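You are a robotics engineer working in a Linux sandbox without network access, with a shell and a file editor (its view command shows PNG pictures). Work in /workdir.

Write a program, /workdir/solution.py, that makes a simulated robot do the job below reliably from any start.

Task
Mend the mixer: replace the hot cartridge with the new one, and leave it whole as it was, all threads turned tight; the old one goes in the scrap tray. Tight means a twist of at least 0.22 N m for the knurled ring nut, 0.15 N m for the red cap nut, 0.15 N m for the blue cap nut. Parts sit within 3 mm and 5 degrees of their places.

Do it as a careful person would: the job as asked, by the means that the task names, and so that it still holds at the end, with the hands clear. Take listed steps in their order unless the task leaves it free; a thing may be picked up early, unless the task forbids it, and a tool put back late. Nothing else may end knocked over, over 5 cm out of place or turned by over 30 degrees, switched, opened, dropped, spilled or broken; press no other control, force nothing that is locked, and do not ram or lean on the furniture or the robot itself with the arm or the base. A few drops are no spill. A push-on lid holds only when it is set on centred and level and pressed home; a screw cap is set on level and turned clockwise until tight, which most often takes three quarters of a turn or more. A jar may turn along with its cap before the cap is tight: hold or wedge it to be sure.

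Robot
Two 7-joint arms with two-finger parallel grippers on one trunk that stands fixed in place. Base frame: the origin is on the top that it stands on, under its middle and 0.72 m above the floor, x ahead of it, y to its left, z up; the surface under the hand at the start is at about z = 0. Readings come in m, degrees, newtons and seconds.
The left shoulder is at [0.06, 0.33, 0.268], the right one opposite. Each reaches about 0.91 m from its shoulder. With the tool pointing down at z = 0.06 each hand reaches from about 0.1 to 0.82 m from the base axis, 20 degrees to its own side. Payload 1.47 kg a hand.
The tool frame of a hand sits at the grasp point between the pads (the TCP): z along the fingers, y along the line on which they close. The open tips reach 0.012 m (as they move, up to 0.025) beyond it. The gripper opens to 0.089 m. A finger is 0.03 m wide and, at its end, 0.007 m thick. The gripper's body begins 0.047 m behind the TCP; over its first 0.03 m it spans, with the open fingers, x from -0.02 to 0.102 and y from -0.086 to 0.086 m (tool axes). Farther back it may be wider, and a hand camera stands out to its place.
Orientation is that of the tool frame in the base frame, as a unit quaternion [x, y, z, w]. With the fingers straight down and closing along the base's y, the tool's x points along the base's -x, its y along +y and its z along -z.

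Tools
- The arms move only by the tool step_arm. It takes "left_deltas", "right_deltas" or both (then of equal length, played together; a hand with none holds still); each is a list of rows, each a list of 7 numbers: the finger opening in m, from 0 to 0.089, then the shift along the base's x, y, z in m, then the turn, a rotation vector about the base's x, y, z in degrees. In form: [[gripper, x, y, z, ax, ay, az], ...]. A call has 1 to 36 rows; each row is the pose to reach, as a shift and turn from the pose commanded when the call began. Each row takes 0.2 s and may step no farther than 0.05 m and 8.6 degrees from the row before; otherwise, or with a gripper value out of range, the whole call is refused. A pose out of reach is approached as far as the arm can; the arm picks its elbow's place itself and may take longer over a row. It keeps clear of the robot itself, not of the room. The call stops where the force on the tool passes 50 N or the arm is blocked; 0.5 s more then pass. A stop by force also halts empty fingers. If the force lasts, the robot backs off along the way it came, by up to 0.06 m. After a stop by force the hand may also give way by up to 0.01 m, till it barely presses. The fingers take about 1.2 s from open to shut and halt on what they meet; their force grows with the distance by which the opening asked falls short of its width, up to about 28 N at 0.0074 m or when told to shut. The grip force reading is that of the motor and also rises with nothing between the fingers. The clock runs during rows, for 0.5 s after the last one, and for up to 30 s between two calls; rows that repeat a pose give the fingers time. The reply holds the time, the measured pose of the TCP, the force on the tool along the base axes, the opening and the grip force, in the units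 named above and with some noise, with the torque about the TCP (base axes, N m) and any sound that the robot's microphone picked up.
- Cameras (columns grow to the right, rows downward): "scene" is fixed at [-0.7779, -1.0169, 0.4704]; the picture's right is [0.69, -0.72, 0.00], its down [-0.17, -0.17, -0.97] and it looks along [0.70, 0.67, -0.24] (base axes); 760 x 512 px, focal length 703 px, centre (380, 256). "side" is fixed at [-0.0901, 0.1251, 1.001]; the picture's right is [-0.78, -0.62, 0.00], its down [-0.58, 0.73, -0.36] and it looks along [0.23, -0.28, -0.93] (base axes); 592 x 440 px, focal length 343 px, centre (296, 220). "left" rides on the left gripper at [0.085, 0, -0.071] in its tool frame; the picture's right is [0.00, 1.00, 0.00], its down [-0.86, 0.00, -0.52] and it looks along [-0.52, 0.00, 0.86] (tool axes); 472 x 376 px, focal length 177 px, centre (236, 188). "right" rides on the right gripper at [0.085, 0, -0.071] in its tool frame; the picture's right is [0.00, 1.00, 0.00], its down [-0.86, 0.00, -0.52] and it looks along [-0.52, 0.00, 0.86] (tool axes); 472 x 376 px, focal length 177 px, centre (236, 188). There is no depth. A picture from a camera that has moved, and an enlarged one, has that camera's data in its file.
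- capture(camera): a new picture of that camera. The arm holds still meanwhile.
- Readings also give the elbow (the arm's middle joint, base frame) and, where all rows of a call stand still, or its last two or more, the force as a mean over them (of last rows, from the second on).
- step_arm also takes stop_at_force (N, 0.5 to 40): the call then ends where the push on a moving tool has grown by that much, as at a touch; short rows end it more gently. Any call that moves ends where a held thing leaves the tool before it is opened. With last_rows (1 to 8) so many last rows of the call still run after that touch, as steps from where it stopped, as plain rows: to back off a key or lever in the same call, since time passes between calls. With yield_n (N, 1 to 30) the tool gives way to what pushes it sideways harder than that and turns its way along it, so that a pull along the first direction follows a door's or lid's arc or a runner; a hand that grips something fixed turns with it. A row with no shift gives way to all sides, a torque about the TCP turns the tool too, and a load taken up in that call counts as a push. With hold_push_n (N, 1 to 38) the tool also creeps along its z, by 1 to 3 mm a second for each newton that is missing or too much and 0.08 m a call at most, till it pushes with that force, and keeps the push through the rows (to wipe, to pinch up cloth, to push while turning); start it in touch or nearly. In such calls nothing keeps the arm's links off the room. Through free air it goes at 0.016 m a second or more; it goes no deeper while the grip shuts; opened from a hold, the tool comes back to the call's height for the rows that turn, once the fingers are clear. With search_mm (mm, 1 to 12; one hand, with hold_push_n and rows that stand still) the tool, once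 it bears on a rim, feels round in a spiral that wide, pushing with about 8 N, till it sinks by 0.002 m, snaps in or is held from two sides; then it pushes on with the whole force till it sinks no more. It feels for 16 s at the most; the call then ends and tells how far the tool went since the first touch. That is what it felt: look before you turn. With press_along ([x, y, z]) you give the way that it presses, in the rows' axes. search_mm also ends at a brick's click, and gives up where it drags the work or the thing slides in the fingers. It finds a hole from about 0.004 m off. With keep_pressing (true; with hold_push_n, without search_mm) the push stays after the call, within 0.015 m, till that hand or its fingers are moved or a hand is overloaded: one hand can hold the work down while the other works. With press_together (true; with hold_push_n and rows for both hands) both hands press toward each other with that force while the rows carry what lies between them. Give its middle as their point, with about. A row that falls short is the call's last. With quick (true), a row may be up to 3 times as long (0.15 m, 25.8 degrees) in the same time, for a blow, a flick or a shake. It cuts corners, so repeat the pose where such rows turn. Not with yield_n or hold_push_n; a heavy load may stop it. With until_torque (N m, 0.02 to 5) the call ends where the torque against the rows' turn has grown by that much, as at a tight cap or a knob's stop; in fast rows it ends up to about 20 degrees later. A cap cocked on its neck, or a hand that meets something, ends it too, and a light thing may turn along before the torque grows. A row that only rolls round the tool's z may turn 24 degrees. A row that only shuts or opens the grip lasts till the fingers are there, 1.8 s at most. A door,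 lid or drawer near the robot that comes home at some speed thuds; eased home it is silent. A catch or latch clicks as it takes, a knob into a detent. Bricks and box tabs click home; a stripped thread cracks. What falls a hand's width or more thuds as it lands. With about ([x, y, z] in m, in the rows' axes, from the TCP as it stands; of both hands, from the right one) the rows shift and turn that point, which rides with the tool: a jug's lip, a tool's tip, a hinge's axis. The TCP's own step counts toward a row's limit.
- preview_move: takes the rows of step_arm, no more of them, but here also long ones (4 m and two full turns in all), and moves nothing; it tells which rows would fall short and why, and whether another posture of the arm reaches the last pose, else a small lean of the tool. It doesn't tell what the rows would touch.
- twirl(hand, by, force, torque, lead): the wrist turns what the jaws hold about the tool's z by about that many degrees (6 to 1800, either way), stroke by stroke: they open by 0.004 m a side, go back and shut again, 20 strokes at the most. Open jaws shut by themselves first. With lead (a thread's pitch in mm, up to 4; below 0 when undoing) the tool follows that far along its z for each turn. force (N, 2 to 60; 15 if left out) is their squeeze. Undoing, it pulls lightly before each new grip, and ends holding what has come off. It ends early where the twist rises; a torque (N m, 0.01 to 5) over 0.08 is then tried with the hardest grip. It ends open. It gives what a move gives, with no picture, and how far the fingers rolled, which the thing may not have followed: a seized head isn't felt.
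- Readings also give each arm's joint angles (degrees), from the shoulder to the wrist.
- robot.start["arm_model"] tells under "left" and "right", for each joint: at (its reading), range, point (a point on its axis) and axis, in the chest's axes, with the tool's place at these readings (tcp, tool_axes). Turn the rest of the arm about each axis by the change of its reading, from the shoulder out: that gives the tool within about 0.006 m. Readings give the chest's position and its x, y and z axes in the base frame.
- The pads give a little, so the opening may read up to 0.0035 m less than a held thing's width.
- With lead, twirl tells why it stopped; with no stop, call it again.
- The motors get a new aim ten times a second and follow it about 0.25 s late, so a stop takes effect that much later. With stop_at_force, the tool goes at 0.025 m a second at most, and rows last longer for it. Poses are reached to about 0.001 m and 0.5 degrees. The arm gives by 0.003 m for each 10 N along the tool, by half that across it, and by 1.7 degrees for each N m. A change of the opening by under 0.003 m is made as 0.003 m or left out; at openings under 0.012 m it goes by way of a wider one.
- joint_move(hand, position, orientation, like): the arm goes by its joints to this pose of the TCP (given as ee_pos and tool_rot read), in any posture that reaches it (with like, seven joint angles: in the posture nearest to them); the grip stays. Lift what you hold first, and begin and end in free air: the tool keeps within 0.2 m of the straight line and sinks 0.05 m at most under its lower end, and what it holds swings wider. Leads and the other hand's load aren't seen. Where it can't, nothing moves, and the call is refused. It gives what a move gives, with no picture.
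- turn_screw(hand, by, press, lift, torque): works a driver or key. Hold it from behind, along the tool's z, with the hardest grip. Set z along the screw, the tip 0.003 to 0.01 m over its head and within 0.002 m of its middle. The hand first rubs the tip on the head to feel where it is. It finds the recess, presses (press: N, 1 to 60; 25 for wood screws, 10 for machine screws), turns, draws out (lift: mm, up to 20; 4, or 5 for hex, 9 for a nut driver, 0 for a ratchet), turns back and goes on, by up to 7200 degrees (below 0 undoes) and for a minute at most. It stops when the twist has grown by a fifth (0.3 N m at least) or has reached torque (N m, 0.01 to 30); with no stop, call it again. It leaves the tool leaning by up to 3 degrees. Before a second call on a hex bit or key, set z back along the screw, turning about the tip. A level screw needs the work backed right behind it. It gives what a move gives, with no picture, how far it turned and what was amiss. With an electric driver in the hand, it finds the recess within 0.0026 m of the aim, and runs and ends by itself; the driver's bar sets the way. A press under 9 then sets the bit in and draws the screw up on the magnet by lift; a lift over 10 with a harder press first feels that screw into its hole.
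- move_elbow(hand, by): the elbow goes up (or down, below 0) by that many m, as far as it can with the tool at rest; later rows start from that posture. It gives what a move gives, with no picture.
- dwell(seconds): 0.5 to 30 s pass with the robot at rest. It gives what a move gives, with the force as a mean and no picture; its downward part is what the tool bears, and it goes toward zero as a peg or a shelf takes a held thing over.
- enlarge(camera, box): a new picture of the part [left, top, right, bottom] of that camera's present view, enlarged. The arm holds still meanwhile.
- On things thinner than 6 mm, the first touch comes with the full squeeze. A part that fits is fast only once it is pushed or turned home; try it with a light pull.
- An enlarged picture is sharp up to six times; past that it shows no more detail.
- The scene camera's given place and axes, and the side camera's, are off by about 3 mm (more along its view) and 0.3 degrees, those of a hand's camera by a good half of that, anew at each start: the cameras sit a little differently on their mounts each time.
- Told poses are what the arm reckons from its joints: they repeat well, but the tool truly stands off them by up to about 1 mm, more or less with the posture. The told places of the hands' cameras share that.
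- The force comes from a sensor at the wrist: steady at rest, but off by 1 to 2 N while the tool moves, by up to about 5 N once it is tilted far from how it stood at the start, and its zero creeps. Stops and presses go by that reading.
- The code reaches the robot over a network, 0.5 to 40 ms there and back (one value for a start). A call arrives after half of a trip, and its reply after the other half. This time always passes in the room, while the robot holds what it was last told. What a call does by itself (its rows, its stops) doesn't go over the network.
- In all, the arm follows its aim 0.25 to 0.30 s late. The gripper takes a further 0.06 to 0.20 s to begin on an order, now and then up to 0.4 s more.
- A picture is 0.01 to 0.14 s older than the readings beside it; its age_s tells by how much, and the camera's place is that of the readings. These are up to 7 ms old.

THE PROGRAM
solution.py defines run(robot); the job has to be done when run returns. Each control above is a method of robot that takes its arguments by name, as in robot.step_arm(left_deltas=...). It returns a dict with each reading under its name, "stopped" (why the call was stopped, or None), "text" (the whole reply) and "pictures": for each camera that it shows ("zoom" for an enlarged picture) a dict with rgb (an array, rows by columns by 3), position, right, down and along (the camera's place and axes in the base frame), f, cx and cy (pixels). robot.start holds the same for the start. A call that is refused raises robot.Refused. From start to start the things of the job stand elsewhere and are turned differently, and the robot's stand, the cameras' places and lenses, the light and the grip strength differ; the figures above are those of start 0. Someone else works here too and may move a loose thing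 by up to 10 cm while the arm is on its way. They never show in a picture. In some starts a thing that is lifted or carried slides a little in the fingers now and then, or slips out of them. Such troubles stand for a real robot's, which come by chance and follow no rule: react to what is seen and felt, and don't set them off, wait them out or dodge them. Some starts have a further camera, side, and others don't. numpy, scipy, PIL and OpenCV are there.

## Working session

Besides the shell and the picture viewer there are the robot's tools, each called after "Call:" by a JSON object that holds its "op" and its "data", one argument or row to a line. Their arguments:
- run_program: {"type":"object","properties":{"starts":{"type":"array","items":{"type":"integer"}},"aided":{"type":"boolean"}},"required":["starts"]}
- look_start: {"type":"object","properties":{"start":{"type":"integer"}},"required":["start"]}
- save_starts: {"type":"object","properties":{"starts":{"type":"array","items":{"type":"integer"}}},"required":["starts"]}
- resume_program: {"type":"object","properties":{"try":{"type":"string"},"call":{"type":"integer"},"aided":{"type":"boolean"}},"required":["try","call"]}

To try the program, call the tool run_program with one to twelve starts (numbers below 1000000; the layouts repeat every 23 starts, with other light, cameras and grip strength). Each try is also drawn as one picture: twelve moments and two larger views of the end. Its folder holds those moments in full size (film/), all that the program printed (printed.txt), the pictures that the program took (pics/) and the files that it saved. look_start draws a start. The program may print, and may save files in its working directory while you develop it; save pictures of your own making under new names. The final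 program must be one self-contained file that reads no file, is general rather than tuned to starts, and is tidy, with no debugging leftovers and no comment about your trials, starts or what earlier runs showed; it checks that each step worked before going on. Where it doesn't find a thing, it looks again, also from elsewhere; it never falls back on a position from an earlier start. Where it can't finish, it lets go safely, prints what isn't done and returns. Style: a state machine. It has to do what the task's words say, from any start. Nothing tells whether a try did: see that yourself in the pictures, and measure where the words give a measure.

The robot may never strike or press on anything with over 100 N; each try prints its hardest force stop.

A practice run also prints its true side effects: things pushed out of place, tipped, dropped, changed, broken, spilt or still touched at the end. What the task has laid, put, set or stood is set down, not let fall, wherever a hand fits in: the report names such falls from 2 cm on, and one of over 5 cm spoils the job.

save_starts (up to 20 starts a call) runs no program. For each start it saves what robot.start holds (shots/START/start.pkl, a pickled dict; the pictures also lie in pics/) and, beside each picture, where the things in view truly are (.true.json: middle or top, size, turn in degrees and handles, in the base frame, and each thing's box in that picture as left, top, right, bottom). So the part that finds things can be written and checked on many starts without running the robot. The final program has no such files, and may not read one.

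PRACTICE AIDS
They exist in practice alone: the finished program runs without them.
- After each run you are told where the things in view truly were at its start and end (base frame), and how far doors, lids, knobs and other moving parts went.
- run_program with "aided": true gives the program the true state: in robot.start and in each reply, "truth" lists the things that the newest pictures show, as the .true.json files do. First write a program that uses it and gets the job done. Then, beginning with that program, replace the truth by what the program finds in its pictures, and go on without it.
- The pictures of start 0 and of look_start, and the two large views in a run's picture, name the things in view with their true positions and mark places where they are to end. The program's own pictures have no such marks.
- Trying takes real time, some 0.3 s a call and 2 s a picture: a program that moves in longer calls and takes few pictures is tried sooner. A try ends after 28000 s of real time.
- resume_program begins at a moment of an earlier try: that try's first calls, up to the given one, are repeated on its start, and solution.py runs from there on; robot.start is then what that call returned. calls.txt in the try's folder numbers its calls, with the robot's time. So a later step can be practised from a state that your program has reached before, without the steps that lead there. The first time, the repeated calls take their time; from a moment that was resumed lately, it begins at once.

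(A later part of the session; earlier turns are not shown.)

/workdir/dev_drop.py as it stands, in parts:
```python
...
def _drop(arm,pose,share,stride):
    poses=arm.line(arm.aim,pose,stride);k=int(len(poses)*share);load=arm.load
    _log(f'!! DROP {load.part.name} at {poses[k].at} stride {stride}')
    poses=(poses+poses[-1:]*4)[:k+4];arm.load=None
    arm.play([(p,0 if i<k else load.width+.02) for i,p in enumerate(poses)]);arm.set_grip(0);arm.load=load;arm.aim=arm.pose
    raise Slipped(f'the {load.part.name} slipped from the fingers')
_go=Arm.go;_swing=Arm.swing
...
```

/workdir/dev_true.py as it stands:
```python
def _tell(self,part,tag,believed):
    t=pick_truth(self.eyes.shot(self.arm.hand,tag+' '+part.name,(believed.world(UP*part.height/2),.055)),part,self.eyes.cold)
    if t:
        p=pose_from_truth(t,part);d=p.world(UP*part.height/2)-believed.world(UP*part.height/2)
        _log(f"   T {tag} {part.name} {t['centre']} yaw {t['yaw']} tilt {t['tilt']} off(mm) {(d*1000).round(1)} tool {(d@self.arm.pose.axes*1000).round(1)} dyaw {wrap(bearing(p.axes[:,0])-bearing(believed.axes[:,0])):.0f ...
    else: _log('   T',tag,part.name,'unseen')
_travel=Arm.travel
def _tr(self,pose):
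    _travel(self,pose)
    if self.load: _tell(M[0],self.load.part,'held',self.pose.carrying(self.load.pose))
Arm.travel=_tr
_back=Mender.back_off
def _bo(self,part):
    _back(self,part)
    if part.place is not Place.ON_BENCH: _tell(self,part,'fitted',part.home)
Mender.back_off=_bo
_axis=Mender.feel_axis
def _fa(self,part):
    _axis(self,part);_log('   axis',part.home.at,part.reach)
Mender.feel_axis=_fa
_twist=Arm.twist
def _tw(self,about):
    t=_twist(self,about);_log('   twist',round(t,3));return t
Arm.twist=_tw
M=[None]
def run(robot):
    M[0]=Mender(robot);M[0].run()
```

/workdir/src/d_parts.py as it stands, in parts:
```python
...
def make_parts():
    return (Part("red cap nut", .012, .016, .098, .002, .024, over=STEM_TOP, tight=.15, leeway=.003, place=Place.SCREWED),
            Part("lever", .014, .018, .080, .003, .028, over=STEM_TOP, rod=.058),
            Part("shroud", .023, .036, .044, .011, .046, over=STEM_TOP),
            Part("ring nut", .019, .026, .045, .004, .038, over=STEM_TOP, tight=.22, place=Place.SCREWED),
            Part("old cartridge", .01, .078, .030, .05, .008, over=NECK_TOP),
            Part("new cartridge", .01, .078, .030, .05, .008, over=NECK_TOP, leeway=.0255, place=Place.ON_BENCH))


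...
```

View /tmp/a.png

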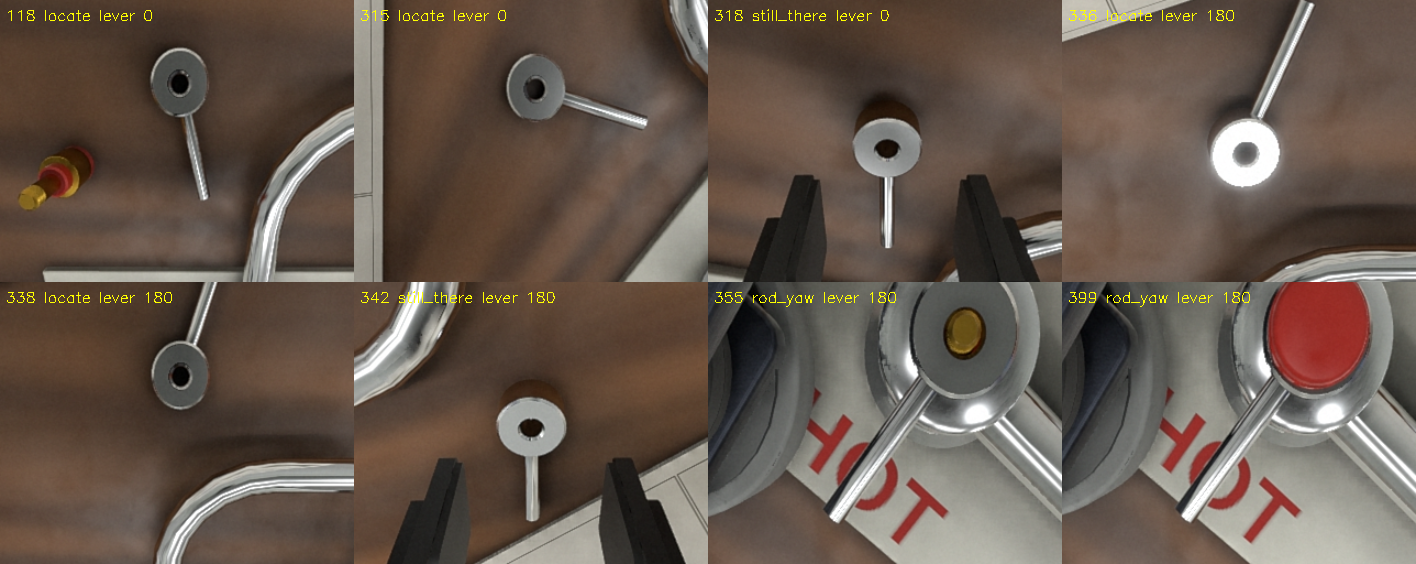

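```bash
cd /workdir && g() { grep -E '^!!|   E (spot|still|locate)' runs/$1/log.txt | grep -v -E 'locate.*score 0\.[0-3]' | sed -E 's/ score / s/; s/\[ +/[/g; s/ +/ /g; s/ t=.*//; s/new cartridge/new/;s/red cap nut/cap/; s/the fingers//; s/ yaw \S+//;s/TRUE \[[^]]*\]//' | cut -c1-125 | uniq; }; g 032_start107 | sed -n '/FIT: the cap/,$p' | head -42; echo ======; g 032_start97 | sed -n '/FIT: the new/,/SET_DOWN/p' | grep -v locate | head -14; echo =====; g 032_start115 | sed -n '/TIGHTEN/,$p' | tail -n +8 | head -22
```

```text
!! FIT: the cap slipped from 
!! TIGHTEN:  did not close on the cap
 E locate cap [0.0161 -0.0585 0.02 ] x61.1 z[-0. -1. 0.] s0.52  tilt 180 err [-131.9 -19.5 12. ]
 E locate cap [0.0161 -0.0727 0.02 ] x-118.9 z[0. 1. 0.] s0.52  tilt 180 err [-131.9 -17.7 12. ]
 E spot cap [0.0161 -0.0585 0.02 ] x61.1 z[-0. -1. 0.] s0.52  tilt 180 err [-131.9 -19.5 12. ]
 E locate cap [0.1471 -0.0477 0.016 ] x0.0 z[0. -0. -1.] s0.69  tilt 180 err [-0.9 -0.7 0. ]
 E spot cap [0.1471 -0.0477 0.016 ] x0.0 z[0. -0. -1.] s0.69  tilt 180 err [-0.9 -0.7 0. ]
 E locate cap [0.1476 -0.0477 0.016 ] x0.0 z[0. -0. -1.] s0.71  tilt 180 err [-0.4 -0.7 0. ]
 E still_there cap True s0.71  tilt 180 err [-82.9 -27.7 90. ]
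 E locate cap [0.2247 -0.0582 0.012 ] x1.1 z[-0.87 -0.5 0. ] s0.65  tilt 88 err [-1.3 -1.2 1. ]
 E locate cap [0.2245 -0.0585 0.012 ] x3.0 z[-0.85 -0.53 0. ] s0.64  tilt 88 err [-1.3 -1.7 1. ]
 E still_there cap True s0.64  tilt 88 err [-153.9 -13.7 87. ]
 E locate cap [0.225 -0.0632 0.016 ] x0.0 z[0. -0. -1.] s0.69  tilt 180 err [-1. 0.8 0. ]
 E locate cap [0.225 -0.0632 0.016 ] x0.0 z[0. -0. -1.] s0.67  tilt 180 err [-1. 0.8 0. ]
 E still_there cap True s0.67  tilt 180 err [-160.9 -10.7 90. ]
!! PICK_UP:  did not close on the cap
 E locate cap [0.217 -0.0555 0. ] x0.0 z[0. 0. 1.] s0.56  tilt 180 err [-0. 0.5 0. ]
 E still_there cap True s0.56  tilt 180 err [-151.9 -18.7 90. ]
!! DROP cap at [0.0593 -0.0753 0.1466] stride 0.008
!! FIT: the cap slipped from 
 E locate cap [-0.0519 -0.109 0.016 ] x0.0 z[0. -0. -1.] s0.69  tilt 180 err [-0.9 2. 0. ]
 E spot cap [-0.0519 -0.109 0.016 ] x0.0 z[0. -0. -1.] s0.69  tilt 180 err [-0.9 2. 0. ]
 E locate cap [-0.0517 -0.1085 0.016 ] x0.0 z[0. -0. -1.] s0.64  tilt 180 err [-0.7 2.5 0. ]
 E still_there cap True s0.64  tilt 180 err [116.1 36.3 90. ]
!! PICK_UP:  did not close on the cap
 E locate cap [-0.0437 -0.1015 0.016 ] x0.0 z[0. -0. -1.] s0.65  tilt 180 err [0.3 2.5 0. ]
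 E still_there cap True s0.65  tilt 180 err [109.1 29.3 90. ]
!! PICK_UP:  did not close on the cap
 E locate cap [-0.0352 -0.0973 0.016 ] x0.0 z[0. -0. -1.] s0.51  tilt 180 err [-0.2 1.7 0. ]
 E still_there cap True s0.51  tilt 180 err [100.1 24.3 90. ]
!! DROP cap at [-0.0422 -0.1196 0.0882] stride 0.04
!! SET_DOWN: the cap slipped from 
 E locate cap [0.0137 -0.0783 0.008 ] x0.0 z[0. 0. 1.] s0.51  tilt 88 err [633.7 -393.3 725. ]
 E spot cap [0.0137 -0.0783 0.008 ] x0.0 z[0. 0. 1.] s0.51  tilt 88 err [633.7 -393.3 725. ]
 E spot cap [0.017 -0.0748 0.008 ] x0.0 z[0. 0. 1.] s0.31  tilt 88 err [637. -389.8 725. ]
 E spot cap [0.0322 -0.0556 0.02 ] x-105.1 z[-0.24 0.97 0. ] s0.36  tilt 88 err [650.2 -362.8 729. ]
 E locate cap [0.0047 -0.0816 0.008 ] x0.0 z[0. 0. 1.] s0.44  tilt 88 err [624.7 -396.6 725. ]
 E spot cap [0.0047 -0.0816 0.008 ] x0.0 z[0. 0. 1.] s0.44  tilt 88 err [624.7 -396.6 725. ]
 E spot cap None s0.00  tilt 88 err [685.1 -389.7 807. ]
!! PICK_UP: the cap is not to be seen
 E locate cap [0.0155 -0.0791 0.008 ] x0.0 z[0. 0. 1.] s0.43  tilt 88 err [635.5 -394.1 725. ]
 E locate cap [0.0176 -0.0728 0.02 ] x-116.5 z[-0.04 1. 0. ] s0.44  tilt 88 err [637.2 -379.8 729. ]
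======
!! FIT: the new slipped from 
 E spot new [0.0943 -0.021 0.018 ] x-22.3 z[-0.99 -0.11 0. ] s0.56  tilt 53 err [-0.5 1.5 -21. ]
 E spot new [0.0454 -0.0255 0.018 ] x156.3 z[1. 0.09 0. ] s0.25  tilt 53 err [28.3 6. -21. ]
 E spot new [0.0913 -0.0167 0.018 ] x5.1 z[-0.83 -0.56 0. ] s0.21  tilt 53 err [3. -10.5 -21. ]
 E spot new [0.0878 -0.0246 0.018 ] x-3.6 z[-0.9 -0.43 0. ] s0.48  tilt 90 err [-0.5 -0.2 0. ]
 E spot new [0.0877 -0.0239 0.018 ] x-3.3 z[-0.9 -0.43 0. ] s0.44  tilt 90 err [-0.5 0.3 0. ]
 E spot lever [0.201 0.0005 0. ] x-165.1 z[0. 0. 1.] s0.77  tilt 0 err [-0.3 0.8 0. ]
 E spot cap [0.1997 -0.08 0. ] x0.0 z[0. 0. 1.] s0.81  tilt 0 err [-0.3 0. 0. ]
!! MAKE_ROOM: neither hand gets at the new
 E spot new [0.0874 -0.0251 0.018 ] x-3.7 z[-0.9 -0.43 0. ] s0.65  tilt 90 err [-0.9 -0.7 0. ]
 E spot lever [0.2 0. 0. ] x-165.1 z[0. 0. 1.] s0.78  tilt 0 err [-1.3 0.3 0. ]
 E spot cap [0.199 -0.08 0. ] x0.0 z[0. 0. 1.] s0.81  tilt 0 err [-1. 0. 0.]
!! MAKE_ROOM: neither hand gets at the new
 E spot new [0.0873 -0.0254 0.018 ] x-4.0 z[-0.91 -0.42 0. ] s0.65  tilt 90 err [-1.1 -0.8 0. ]
=====
 E locate ring nut [0.2795 -0.0702 0.019 ] x-113.6 z[-0.09 1. 0. ] s0.67  tilt 90 err [2.3 -0.2 0. ]
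 E still_there ring nut True s0.67  tilt 90 err [-210.9 -18.2 26. ]
!! DROP ring nut at [0.2567 -0.0592 0.0418] stride 0.01
!! PICK_UP: the ring nut slipped from 
 E locate ring nut [0.2764 -0.0446 0.019 ] x66.3 z[0.09 -1. 0. ] s0.75  tilt 90 err [0.6 -1.6 0. ]
 E spot ring nut [0.2764 -0.0446 0.019 ] x66.3 z[0.09 -1. 0. ] s0.75  tilt 90 err [0.6 -1.6 0. ]
 E locate cap [0.2202 0.0193 0. ] x0.0 z[0. 0. 1.] s0.79  tilt 0 err [0.2 -0.7 0. ]
 E spot cap [0.2202 0.0193 0. ] x0.0 z[0. 0. 1.] s0.79  tilt 0 err [0.2 -0.7 0. ]
 E locate ring nut [0.2812 -0.0692 0.019 ] x-112.8 z[-0.11 0.99 0. ] s0.69  tilt 90 err [2.9 -0.3 0. ]
 E still_there ring nut True s0.69  tilt 90 err [-211.9 -19.2 26. ]
 E locate ring nut [0.1974 -0.0439 0.019 ] x31.8 z[-0.49 -0.87 0. ] s0.76  tilt 90 err [1. -0.2 0. ]
 E locate ring nut [0.1851 -0.0663 0.019 ] x-148.1 z[0.49 0.87 0. ] s0.74  tilt 90 err [1.5 0. 0. ]
 E still_there ring nut True s0.74  tilt 90 err [-124.9 -20.2 26. ]
 E locate ring nut [0.1982 -0.0675 0.026 ] x0.0 z[0. -0. -1.] s0.71 
 E locate ring nut [0.1982 -0.068 0.026 ] x0.0 z[0. -0. -1.] s0.74 
 E still_there ring nut True s0.74 
 E locate ring nut [0.4307 0.226 0.019 ] x121.1 z[0.87 -0.5 0. ] s0.71  tilt 90 err [1. -0.5 1. ]
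 E locate ring nut [0.453 0.2133 0.019 ] x-58.8 z[-0.87 0.5 0. ] s0.70  tilt 90 err [0.7 -0.2 1. ]
 E still_there ring nut False s0.70  tilt 90 err [-375.9 -295.2 27. ]
!! PICK_UP: the ring nut is not where it was seen
 E locate ring nut [0.453 0.2133 0.019 ] x-58.8 z[-0.87 0.5 0. ] s0.62  tilt 90 err [0.7 -0.2 1. ]
 E still_there ring nut True s0.62  tilt 90 err [-375.9 -295.2 27. ]
```

```bash
cd /workdir && cat mk.sh && wc -l src/*.py && cat src/g_mender.py
```

```text
#!/bin/bash
# mk.sh true|eyes|final [extra files]
cd /workdir; m=$1; shift
case $m in
 true) cat src/[a-d]_*.py eyes_true.py src/g_mender.py dev2.py dev_true.py "$@";;
 eyes) cat src/[a-g]_*.py dev2.py dev_eyes.py "$@";;
 final) cat src/[a-g]_*.py;;
esac > solution.py
  135 src/a_geometry.py
  153 src/b_model.py
  347 src/c_arm.py
  255 src/d_parts.py
  264 src/e_vision.py
  155 src/f_eyes.py
  713 src/g_mender.py
 2022 total
# ---------------------------------------------------------------------------- the state machine

SAFE_HEIGHT = .40
UNSEEN = [Block([(UP * .3, UP), (vec(.15, 0, 0), vec(-1, 0, 0))]),
          *(Block([(edge, -edge)]) for edge in (vec(.61, 0, 0), vec(0, .56, 0), vec(0, -.65, 0)))]
BEHIND, ASIDE = vec(-160, 25, 0, 70, 0, 85), vec(-20, -30, 0, 110, 0, 100)     # joints 1 to 6 of an idle arm
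HOVER = .05
ELBOW_ROOM = .04        # kept free round a part that is set aside
MOST_TURNS, MOST_SETBACKS = 7, 8


class State(enum.Enum):
    SURVEY = enum.auto()
    NEXT_JOB = enum.auto()
    GAUGE = enum.auto()
    UNSCREW = enum.auto()
    LIFT_OFF = enum.auto()
    SET_DOWN = enum.auto()
    SCRAP = enum.auto()
    PICK_UP = enum.auto()
    MAKE_ROOM = enum.auto()
    FIT = enum.auto()
    TIGHTEN = enum.auto()
    ALIGN = enum.auto()
    SEARCH = enum.auto()
    RECOVER = enum.auto()
    WITHDRAW = enum.auto()
    DONE = enum.auto()


class Goal(enum.Enum):
    READY = "stand ready"
    GAUGED = "feel for"
    ASIDE = "take off"
    SCRAPPED = "scrap"
    MOVED = "clear away"
    FITTED = "fit"
    ALIGNED = "straighten"


def ready_pose(arm):
    """High over the bench, with a view of the half on the arm's side."""
    return Pose(vec(.25, -.25 * SIDE[arm.hand], SAFE_HEIGHT), attitude(0))


class Mender:
    """Works through a list of jobs. Each state is the method of that name and tells the next state."""

    def __init__(self, robot):
        self.rig = Rig(robot)
        self.eyes = Eyes(self.rig)
        self.parts = cap, lever, shroud, ring_nut, old, new = make_parts()
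        self.jobs = [(Goal.READY, new), (Goal.GAUGED, cap),
                     *((Goal.ASIDE, part) for part in (cap, lever, shroud, ring_nut)), (Goal.SCRAPPED, old),
                     *((Goal.FITTED, part) for part in (new, ring_nut, shroud, lever)),
                     (Goal.ALIGNED, lever), (Goal.FITTED, cap), (Goal.ALIGNED, lever)]
        self.worker = self.arm = self.rig.arms["right"]    # the arm for the valves, and the one now at work
        self.mixer = self.tray = self.work_zone = None
        self.setbacks = 0

    def run(self):
        state = State.SURVEY
        while state is not State.DONE:
            try:
                state = getattr(self, state.name.lower())()
            except Setback as setback:
                print(f"{state.name}: {setback}")
                self.setbacks += 1
                state = State.DONE if state is State.WITHDRAW else State.RECOVER
        for goal, part in self.jobs:
            print(f"Not done: {goal.value} the {part.name}, which is {part.place.value}.")
        if not self.jobs:
            print("The mixer is mended.")

    @property
    def goal(self):
        return self.jobs[0][0]

    @property
    def part(self):
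        return self.jobs[0][1]

    def note(self, part, place, pose=None):
        """Keeps track of where a part is, and of the room that it takes up there."""
        part.place, part.pose = place, pose or part.pose
        self.rig.solids[part.name] = [] if place in (Place.IN_HAND, Place.LOST) else part.solids(part.pose)

    def place_mixer(self, mixer):
        self.mixer = mixer
        self.rig.solids.update(mixer=mixer_solids(mixer), neck=[neck_solid(mixer)], walls=bench_limits(mixer))
        for part in self.parts:
            part.home = mixer.carrying(standing(UP * part.seat, 180 if part.rod else 0))
        for part in self.parts[:-1]:
            self.note(part, part.place, part.home)

    def job_done(self):
        self.jobs.pop(0)
        self.setbacks = 0
        for arm in self.rig.arms.values():
            arm.shunned.clear()
        return State.NEXT_JOB

    # States

    def survey(self):
        for arm in self.rig.arms.values():
            arm.go(Pose(vec(arm.aim.at[:2], SAFE_HEIGHT), arm.aim.axes))
        self.rig.solids["unseen"] = UNSEEN
        for arm in self.rig.arms.values():
            arm.travel(ready_pose(arm).moved(vec(.03, .05 * SIDE[arm.hand], 0) * self.setbacks))
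            arm.stowed = False
        mixer, self.tray, leaflet, rack = self.eyes.survey()
        if not (mixer and self.tray and leaflet):
            raise Setback("the mixer, the tray and the leaflet are not all to be seen")
        self.rig.solids.update(unseen=[], tray=tray_solids(self.tray), leaflet=leaflet_solids(leaflet),
                               rack=rack_solids(rack) if rack else [])
        self.place_mixer(mixer)
        cap, new, middle = self.parts[0], self.parts[-1], mixer.world(vec(0, -VALVE_SPACING / 2, 0))
        near, self.worker = sorted(self.rig.arms.values(), key=lambda arm: length(shoulder(arm.hand) - middle))
        pose = best_of(self.eyes.spot(new, arm, arm.aim.at, .4) for arm in (near, self.worker)).sure
        self.note(new, Place.ON_BENCH if pose else Place.LOST, pose or standing(vec(.25, middle[1], 0)))
        self.engage(self.worker)
        self.go_and_view(mixer.world(UP * CAP_TOP), .2)
        mixer = self.eyes.mixer(self.worker, mixer, cap)
        if not mixer:
            raise self.unseen("hot valve")
        self.place_mixer(mixer)
        self.plan_work()
        return State.NEXT_JOB

    def next_job(self):
        if not self.jobs:
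            return State.WITHDRAW
        goal, part = self.jobs[0]
        if part.place is Place.LOST:
            return State.SEARCH
        if part.place is Place.ON_BENCH:
            settled = goal is Goal.ASIDE or goal is Goal.READY and self.stands_ready(part)
            return self.job_done() if settled else State.PICK_UP
        if part.place is Place.IN_HAND:
            return State.SCRAP if goal is Goal.SCRAPPED else State.SET_DOWN
        if part.place is Place.IN_TRAY:
            return self.job_done()
        if goal is Goal.GAUGED:
            return State.GAUGE
        if goal is Goal.ALIGNED:
            return State.ALIGN
        if goal is Goal.FITTED and part.tight and part.place is Place.ON_VALVE:
            return State.TIGHTEN
        return State.UNSCREW if part.place is Place.SCREWED else State.LIFT_OFF

    def gauge(self):
        """Finds the valve by touch, which is finer than by sight, and corrects the camera by that."""
        cap, arm = self.part, self.worker
        self.come_to_valve(cap)
        self.feel_axis(cap)
        arm.let_go(cap.ease)
        self.back_off(cap)
        error = (cap.home.at - self.mixer.at) * (1, 1, 0)
        self.eyes.correct(arm, error)
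        self.place_mixer(self.mixer.moved(error))
        self.plan_work()
        return self.job_done()

    def unscrew(self):
        part, reach = self.part, self.part.reach
        self.come_to_valve(part)
        if not part.undone:
            self.feel_axis(part)
        if part.undone > 360 * MOST_TURNS:
            raise Setback(f"the {part.name} does not come off its thread")
        for _ in range(int(np.ceil((150 if part.undone else 900) / (reach.high - reach.low)))):
            self.regrip(part, reach.low)
            self.turn(part, reach.high)
            part.undone += reach.high - reach.low
        return State.LIFT_OFF

    def lift_off(self):
        part, arm = self.part, self.worker
        self.come_to_valve(part)
        self.regrip(part, part.reach.middle, part.loose)
        if part.proud:
            self.press_home(part)
            arm.let_go(part.ease)
            part.proud = 0.0
            self.note(part, Place.ON_VALVE, part.home)
            return State.LIFT_OFF
        start = arm.aim
        if part.place is Place.SCREWED and arm.glide(start.raised(.006), .002, stop_at_force=6):
            arm.let_go(part.ease)
            return State.UNSCREW
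        arm.load = Load(part, start.inverse().carrying(part.loose), part.width, part.gape)
        self.note(part, Place.IN_HAND)
        if not arm.work(UP * .005, lambda gain, push: gain > .002 and push < 3):
            arm.let_go(part.ease)
            self.note(part, Place.ON_VALVE)
            raise Setback(f"the {part.name} sits fast")
        arm.go(start.moved(part.lifted.at - part.loose.at), .008)
        return State.NEXT_JOB

    def set_down(self):
        part = self.part
        self.park()
        self.look_at(part)
        return self.job_done() if self.goal is Goal.MOVED else State.NEXT_JOB

    def scrap(self):
        part, arm = self.part, self.arm
        self.go_and_view(self.tray.at, .3)
        tray = self.eyes.tray(arm, self.tray)
        if not tray:
            raise self.unseen("tray")
        self.tray, self.rig.solids["tray"] = tray, tray_solids(tray)
        side = arm.load.pose.inverse().axes[:, 0] * (1, 1, 0)
        beds = [laid(part, self.tray.world(UP * TRAY_FLOOR) - heading(yaw) * shift, side, yaw, lean)
                for lean in (75, 68, 60, 52, 45, 0) for yaw in range(0, 360, 15) for shift in (0, .007, .014)]
        beds = [bed for bed in beds if np.all(np.abs(self.tray.local(bed.at))[:2] < TRAY_SIZE[:2] / 2 - .02)]
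        best = arm.easiest([self.way_down(arm, bed) for bed in beds], arm.load.width + .009,
                           costs=np.array([bed.axes[2, 2] / 40 for bed in beds]))
        if best is None:
            return State.SET_DOWN
        self.put(beds[best])
        self.note(part, Place.IN_TRAY, beds[best])
        arm.go(arm.aim.raised(HOVER + TRAY_SIZE[2]))
        self.go_and_view(tray.at, .22)
        if not self.eyes.in_tray(part, arm, tray):
            self.note(part, Place.LOST)
            raise self.unseen(part.name)
        return State.NEXT_JOB

    def pick_up(self):
        part = self.part
        arm = self.picker(part)
        if not arm:
            return State.MAKE_ROOM
        self.engage(arm)
        self.look_at(part)
        pick = self.plan_pick(part, arm, part.pose)
        if not pick:
            return State.NEXT_JOB
        pose = part.pose.carrying(pick.grip)
        arm.set_grip(pick.gape)
        with arm.attempt(pose):
            arm.travel(pose.moved(pick.back))
            if not self.eyes.still_there(part, arm):
                self.eyes.doubts.append((part, part.middle))
                raise Setback(f"the {part.name} is not where it was seen")
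            if arm.feel_toward(pose, force=5) > .003:
                raise Setback(f"the fingers met something on their way to the {part.name}")
            arm.set_grip(0)
            if not arm.holds(pick.width):
                self.eyes.doubts.append((part, part.middle))
                raise Setback(f"the fingers did not close on the {part.name}")
        arm.load = Load(part, pick.grip.inverse(), pick.width, pick.gape)
        self.eyes.doubts.clear()
        self.note(part, Place.IN_HAND)
        if pick.slide.any():
            arm.go(pose.moved(pick.slide), .004)
        arm.go(pose.moved(pick.slide + pick.back), .01)
        return State.FIT if self.goal is Goal.FITTED and pick.use is Use.FIT else State.NEXT_JOB

    def make_room(self):
        """Has a neighbour that keeps the hands from a part cleared away."""
        part = self.part
        for other in self.neighbours(part):
            solids = self.rig.solids.pop(other.name)
            helps = self.picker(part)
            self.rig.solids[other.name] = solids
            if helps and self.picker(other):
                self.jobs.insert(0, (Goal.MOVED, other))
                return State.NEXT_JOB
        for arm in self.rig.arms.values():
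            arm.shunned.clear()
        self.note(part, Place.LOST)
        raise Setback(f"neither hand gets at the {part.name}")

    def fit(self):
        part, arm = self.part, self.worker
        grip = part.grip(part.reach.middle, part.reach.tilt)
        arm.load = Load(part, grip.inverse(), part.width, part.gape)
        seated = part.loose.carrying(grip)
        arm.travel(part.lifted.carrying(grip))
        for _ in range(4):
            if arm.feel_toward(seated.raised(-.003)) < .003 + part.leeway:
                break
            arm.play([(arm.aim, 0)] * 2, hold_push_n=8, search_mm=4, press_along=(-UP).tolist())
            seated = Pose(vec(arm.pose.at[:2], seated.at[2]), seated.axes)
        else:
            arm.go(Pose(vec(arm.aim.at[:2], part.lifted.carrying(grip).at[2]), arm.aim.axes), .008)
            raise Setback(f"the {part.name} does not go onto its seat")
        if not part.tight:
            self.press_home(part)
        arm.let_go(part.ease)
        self.note(part, Place.ON_VALVE, part.home)
        if part.tight:
            return State.TIGHTEN
        self.back_off(part)
        return self.job_done()

    def tighten(self):
        part, arm = self.part, self.worker
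        self.come_to_valve(part)
        turned = self.screw_home(part)
        self.note(part, Place.SCREWED)
        self.back_off(part)
        if turned < .5 * part.undone:
            part.undone = 1.0
            raise Setback(f"the {part.name} has jammed on its thread")
        part.undone = 0.0
        return self.job_done()

    def align(self):
        lever, cap = self.part, self.parts[0]
        for attempt in range(5):
            self.go_and_view(lever.home.world(vec(lever.rod / 3, 0, ROD_HEIGHT)), .2)
            yaw = self.eyes.rod_yaw(lever, self.worker)
            if yaw is None:
                raise self.unseen("rod of the lever")
            askew = wrap(yaw - bearing(lever.home.axes[:, 0]))
            if abs(askew) < (3.5 if cap.place is Place.SCREWED else 2):
                if attempt and cap.place is Place.SCREWED:
                    self.note(cap, Place.ON_VALVE)
                    self.jobs.append((Goal.FITTED, cap))
                return self.job_done()
            self.come_to_valve(lever)
            self.regrip(lever, lever.reach.middle)
            self.turn(lever, lever.reach.middle - np.clip(askew, -15, 15))
            self.worker.let_go(lever.ease)
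            self.back_off(lever)
        raise Setback("the lever does not stay straight")

    def search(self):
        """Looks for a lost part: near where it was last, and then all over the bench."""
        part = self.part
        last = vec(part.pose.at[:2], 0)
        near = [last + heading(yaw) * shift for shift in (0, .15) for yaw in range(0, 360 if shift else 1, 90)]
        far = [self.mixer.world(vec(x, y - VALVE_SPACING / 2, 0)) for x in (0, .22, .44) for y in np.linspace(-.54, .54, 5)]
        far.sort(key=lambda point: length(point - last))
        for points, arm in product((near, far), (self.arm, self.arm.other)):
            self.engage(arm)
            best = best_of([])
            for point in points:
                if best.score < CERTAIN:
< truncated lines 361-457 >
...np.arange(0, 360, 10.0), pose.axes[2]
        if use is Use.FREE:
            return list(part.odd_grips(up))
        if up[2] > .7 and use is Use.FIT:
            return [(part.grip(yaw, part.reach.tilt), part.width, 0) for yaw in ([part.reach.middle] if part.rod else yaws)]
        if up[2] > .7:
            return [(part.grip(yaw, tilt), part.width, tilt / 10000) for yaw in yaws for tilt in (0, 20, 40)
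                    if use is Use.STAND]
        if use is Use.FIT or use is Use.STAND and up[2] < -.7:
            return []
        if up[2] < -.7:
            return [(part.turning_grip(up, heading(yaw), .5, roll), part.width, 0) for yaw in yaws for roll in (0, 180)]
        next_up = turn(unit(np.cross(UP, up)) * part.steady) @ UP
        shares = (.5, .4, .3, .2, 0, -.2, -.25, -.3, -.35, -.45)
        shares = shares[2:] if use is Use.SHIFT else shares[:4 if part.steady else 2]
        holds = [part] if use is Use.STAND else [part, replace(part, hold=.004, width=2 * part.radius)]
        return [(hold.turning_grip(up, next_up, share, roll), hold.width, rank / 500)
                for hold in holds for rank, share in enumerate(shares) for roll in (0, 180)]

    def plan_pick(self, part, arm, pose, uses=tuple(Use)):
        """How an arm takes a part from the bench, with a grip for the best use that there is room for."""
        for use in uses:
            grips = self.grips(part, pose, use) if use is not Use.FIT or arm is self.worker else []
            slides = self.slides(part, pose) if use is Use.FREE else [np.zeros(3)]
            for slide, width in product(slides, sorted({width for _, width, _ in grips})):
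                gape = width + .008 if use is Use.FREE else part.gape
                picks = [(Pick(grip, back, slide, width, gape, use), cost) for grip, held, cost in grips
                         if held == width for back in (UP * HOVER, pose.carrying(grip).axes[:, 2] * -HOVER)]
                picks = list(compress(picks, self.comes_free(part, pose.moved(slide), [pick.back for pick, _ in picks])))
                ways = [[pose.carrying(pick.grip).moved(shift) for shift in pick.way] for pick, _ in picks]
                best = arm.easiest(ways, gape, costs=np.array([cost for _, cost in picks])) if picks else None
                if best is not None:
                    return picks[best][0]
        return None

    def comes_free(self, part, pose, shifts):
        """Along which of the shifts a part gets away from what stands by it."""
        balls = part.balls(pose)
        steps = np.pad(shifts, ((0, 0), (0, 1)))[:, None, None] * np.linspace(.1, 1, 10)[:, None, None]
        ways = (balls + steps).reshape(len(shifts), -1, 4)
        return np.all([gap(ways, [solid]) > min(gap(balls, [solid]), 0) - .003
                       for name, solids in self.rig.solids.items() if name != part.name for solid in solids], axis=0)

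    def slides(self, part, pose):
        """No shift at all, and the shortest level ones after which a part can be lifted straight up."""
        shifts = [heading(yaw) * far for far in (.015, .03, .05, .075) for yaw in range(0, 360, 30)]
        return [np.zeros(3)] + [shift for shift in compress(shifts, self.comes_free(part, pose, shifts))
                                if self.comes_free(part, pose.moved(shift), [UP * HOVER])][:4]

    def plan_work(self):
        """Plans the reach to each part on the valve, and the room that the working hand sweeps there."""
        for part in self.parts:
            part.reach = self.plan_reach(part)
        poses = [pose.carrying(part.grip(yaw, part.reach.tilt)) for part in self.parts
                 for pose in (part.home, part.lifted) for yaw in np.linspace(part.reach.low, part.reach.high, 5)]
        frames = link_frames(self.worker.hand, solve_postures(self.worker.hand, poses)[0])
        hand = np.vstack([finger_balls(.05)[::4], palm_balls(.05)])
        balls = np.concatenate([placed(hand, *frames[-1]), arm_balls(self.worker.hand, frames, (4, 5))], axis=1)
        self.work_zone = Balls(balls.reshape(-1, 4))

    def out_of_the_way(self, part, pose):
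        return gap(part.balls(pose), [self.work_zone]) > TRAVEL_ROOM + .01

    def stands_ready(self, part):
        """Whether a part stands out of the way of the work, and where the working hand can take it."""
        return self.out_of_the_way(part, part.pose) and self.plan_pick(part, self.worker, part.pose, [Use.FIT])

    def way_down(self, arm, pose):
        """The poses of the tool that lower the held part to a pose."""
        tool = pose.carrying(arm.load.pose.inverse())
        return [tool.raised(HOVER), tool.raised(HOVER / 2), tool]

    def plan_spot(self, part):
        """A free place on the bench for the held part, from which it can be taken on: how to put it
        there, on its foot if the grip allows, and how it will then rest."""
        arm, finisher = self.arm, self.finisher()
        spots = self.eyes.bare_spots()
        balls = np.column_stack([spots + UP * .01, np.full(len(spots), ELBOW_ROOM + part.radius)])[:, None, :]
        things = [solid for name, solids in self.rig.solids.items() if name != "table" for solid in solids]
        room = gap(balls, things)
        costs = length(spots - self.mixer.at) + length(spots - vec(arm.aim.at[:2], 0)) - 4 * np.minimum(room, ELBOW_ROOM)
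        spots = spots[room > 0][np.argsort(costs[room > 0])]
        grip, gape = arm.load.pose.inverse(), arm.load.gape
        side = grip.axes @ (vec(0, 0, -1) if abs(grip.axes[2, 2]) < .99 else vec(1, 0, 0))
        for lean in (0, part.steady, 90, 180):
            use = Use.FIT if finisher is self.worker and lean < 45 else Use.STAND if lean <= 90 else Use.SHIFT
            tool = laid(part, np.zeros(3), side, 0, lean).carrying(grip)
            if tool.axes[2, 2] > -.25 or placed(finger_balls(gape), *stacked([tool]))[0, :, 2].min() < .0045:
                continue
            for spot, yaws in product(spots[::2], np.split(np.arange(0, 360, 15), 4 if lean == 90 else 1)):
                poses = [laid(part, spot, side, yaw, lean) for yaw in yaws]
                poses = [pose for pose in poses if self.out_of_the_way(part, pose)]
                ways = [self.way_down(arm, pose) for pose in poses]
                best = arm.easiest(ways, gape, roomy=True) if ways else None
                if best is None:
                    continue
                rest = poses[best] if lean > 45 else standing(spot, bearing(poses[best].axes[:, 0]))
                if self.plan_pick(part, finisher, rest, [use]):
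                    return poses[best], rest
        raise Setback(f"there is no free place for the {part.name}")

    # Looking

    def view(self, arm, point, distance):
        """A pose with the hand's camera over a point, as nearly straight over it as there is room for, or None."""
        angles = [(yaw, slant) for slant in (0, 25, 50) for yaw in range(0, 360, 20)]
        for far in (distance, distance + .1):
            poses = [view_pose(point, yaw, slant, far) for yaw, slant in angles]
            best = arm.easiest([[pose] for pose in poses], arm.opening, roomy=True,
                               costs=np.array([slant / 2000 for _, slant in angles]))
            if best is not None:
                return poses[best]
        return None

    def go_and_view(self, point, distance):
        pose = self.view(self.arm, point, distance)
        if not pose:
            raise Setback("the camera does not get there")
        with self.arm.attempt(pose):
            self.arm.travel(pose)

    def look_for(self, part, point, reach):
        """The best sighting of a part within reach of a point, if the camera gets there."""
        try:
            self.go_and_view(point, .3)
        except Setback:
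            return best_of([])
        return self.eyes.spot(part, self.arm, point, reach)

    def unseen(self, name):
        """The setback of not seeing a thing. The next look will be from elsewhere."""
        self.arm.shunned.append(self.arm.aim)
        return Setback(f"the {name} is not to be seen")

    def look_at(self, part):
        """Makes sure just how a part stands."""
        self.go_and_view(part.middle, .2)
        pose = self.eyes.locate(part, self.arm, part.middle).sure
        self.note(part, self.place_of(pose) if pose else Place.LOST, pose)
        if not pose:
            raise self.unseen(part.name)

    # Handling

    def put(self, pose):
        """Lowers the held part to a pose until the bench bears it, and lets go."""
        arm, part = self.arm, self.arm.load.part
        hover, _, down = self.way_down(arm, pose)
        with arm.attempt(down):
            arm.travel(hover)
            arm.go(down.raised(.02))
            if arm.feel_toward(down.raised(-.008)) > .008 + .02:
                raise Setback(f"something is in the way of the {part.name}")
        arm.let_go(arm.load.gape)

    def park(self):
        part = self.arm.load.part
        pose, rest = self.plan_spot(part)
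        self.put(pose)
        self.note(part, Place.ON_BENCH, rest)
        self.back_off(part)

    def back_off(self, part):
        """Takes the open fingers straight up, clear of a part."""
        top = self.over_valve(part) if part.place is not Place.ON_BENCH else self.arm.aim.at[2] + HOVER
        if self.arm.glide(Pose(vec(self.arm.aim.at[:2], top), self.arm.aim.axes)):
            raise Setback(f"the hand met something over the {part.name}")

    def over_valve(self, part):
        return part.lifted.carrying(part.grip(0, part.reach.tilt)).at[2]

    def rise(self, arm):
        """Takes a hand that is low among things straight up, as far as there is room for it."""
        for _ in range(8):
            here, above = ([[arm.aim.raised(height)]] for height in (0, .015))
            if arm.slack_along(here, arm.opening, room=TRAVEL_ROOM)[0][0] >= 0:
                return
            if arm.slack_along(above, arm.opening, ignore=[part.name for part in self.parts])[0][0] < -.004:
                return
            arm.glide(above[0][0], .008)

    def come_to_valve(self, part):
        """Brings the open fingers down round a part on a valve, unless they are there."""
        self.engage(self.worker)
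        arm, grip = self.worker, part.grip(part.reach.middle, part.reach.tilt)
        if length(part.home.local(arm.aim.world(UP * tip_reach(part.width))) - UP * part.hold) < .016:
            return
        arm.set_grip(part.ease + .004)
        arm.travel(part.lifted.carrying(grip))
        if arm.feel_toward(part.loose.carrying(grip), force=5) > .003:
            raise Setback(f"the fingers met something on their way to the {part.name}")

    def arc(self, part, yaw, pose):
        """The tool's poses on the way round a part on a valve, from where the hand is to a yaw."""
        now = bearing(part.home.axes.T @ self.worker.aim.axes[:, 1]) + 90
        now = part.reach.middle + wrap(now - part.reach.middle)
        count = max(1, int(np.ceil(abs(yaw - now) / (ROW_TURN - .4))))
        return [pose.carrying(part.grip(y, part.reach.tilt)) for y in np.linspace(now, yaw, count + 1)[1:]]

    def go_round(self, part, yaw, pose, then=()):
        """Opens the fingers and takes them round a part on a valve, and then to further openings."""
        arm, opening = self.worker, max(self.worker.grip, part.ease)
        arc = self.arc(part, yaw, pose)
        steps = [(pose, opening) for pose in [arm.aim] + arc + arc[-1:]] + [(arc[-1], last) for last in then]
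        if arm.play(steps, about=part.home.at + UP * part.hold):
            raise Setback(f"the hand met something at the {part.name}")

    def regrip(self, part, yaw, pose=None):
        """Takes hold of a part on a valve anew, from the side of yaw."""
        self.go_round(part, yaw, pose or part.home, then=[0])
        if not self.worker.holds(part.width):
            if part.place is Place.ON_VALVE and self.worker.opening < part.width:
                self.note(part, Place.LOST)
            raise Setback(f"the fingers did not close on the {part.name}")

    def turn(self, part, yaw, **options):
        """Turns the part that the fingers hold on a valve. Tells why it stopped, or None."""
        arc = self.arc(part, yaw, part.home)
        return self.worker.play([(pose, 0) for pose in arc + arc[-1:]], about=part.home.at + UP * part.hold,
                                **options)

    def feel_axis(self, part):
        """Finds the valve's axis: from whatever side the fingers grip a nut, it lies midway between them."""
        arm = self.worker
        for _ in range(4):
            normals, offsets = [], []
            for yaw in (part.reach.high, part.reach.low):
                self.go_round(part, yaw, part.home, then=[0])
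                if abs(arm.opening - part.width) > .007:
                    raise Setback(f"the fingers did not close on the {part.name}")
                normals.append(arm.pose.axes[:2, 1])
                offsets.append((arm.pose.world(UP * tip_reach(part.width)) - part.home.at) @ arm.pose.axes[:, 1])
            shift = vec(np.linalg.solve(normals, offsets), 0)
            for other in self.parts:
                if other.seat <= part.seat:
                    other.home = other.home.moved(shift)
            if length(shift) < .0007:
                return

    def press_home(self, part):
        """Pushes the part that the fingers hold on a valve down, till it goes no farther."""
        arm, level = self.worker, part.home.carrying(part.grip(0, part.reach.tilt)).at[2] + .0015
        arm.work(UP * -.004, lambda gain, push: gain < .0008 and push > 6 and arm.pose.at[2] < level)

    def screw_home(self, part):
        """Turns a nut clockwise until it bears well over the twist it needs. Tells how far that was."""
        reach, turned, last = part.reach, 0.0, 0.0
        while turned < part.undone + 540:
            self.regrip(part, reach.high)
            turned += reach.high - reach.low
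            if self.turn(part, reach.low, until_torque=part.tight):
                twist = self.wrench(part, part.tight * 1.5 + .03)
                if twist >= part.tight * 1.5 + .03 or min(twist, last) >= part.tight * 1.15:
                    self.worker.let_go(part.ease)
                    return turned
                last = twist
        raise Setback(f"the {part.name} does not come tight")

    def wrench(self, part, enough):
        """Takes a new grip on a nut and turns it little by little. Tells the greatest twist it bore."""
        arm, most = self.worker, 0.0
        self.go_round(part, part.reach.high, part.home)
        rest = arm.twist(part.home.at)
        self.regrip(part, part.reach.high)
        for yaw in np.arange(part.reach.high - 3, part.reach.low, -3):
            self.turn(part, yaw)
            most = max(most, arm.twist(part.home.at) - rest)
            if most >= enough:
                break
        return most


def run(robot):
    Mender(robot).run()
```

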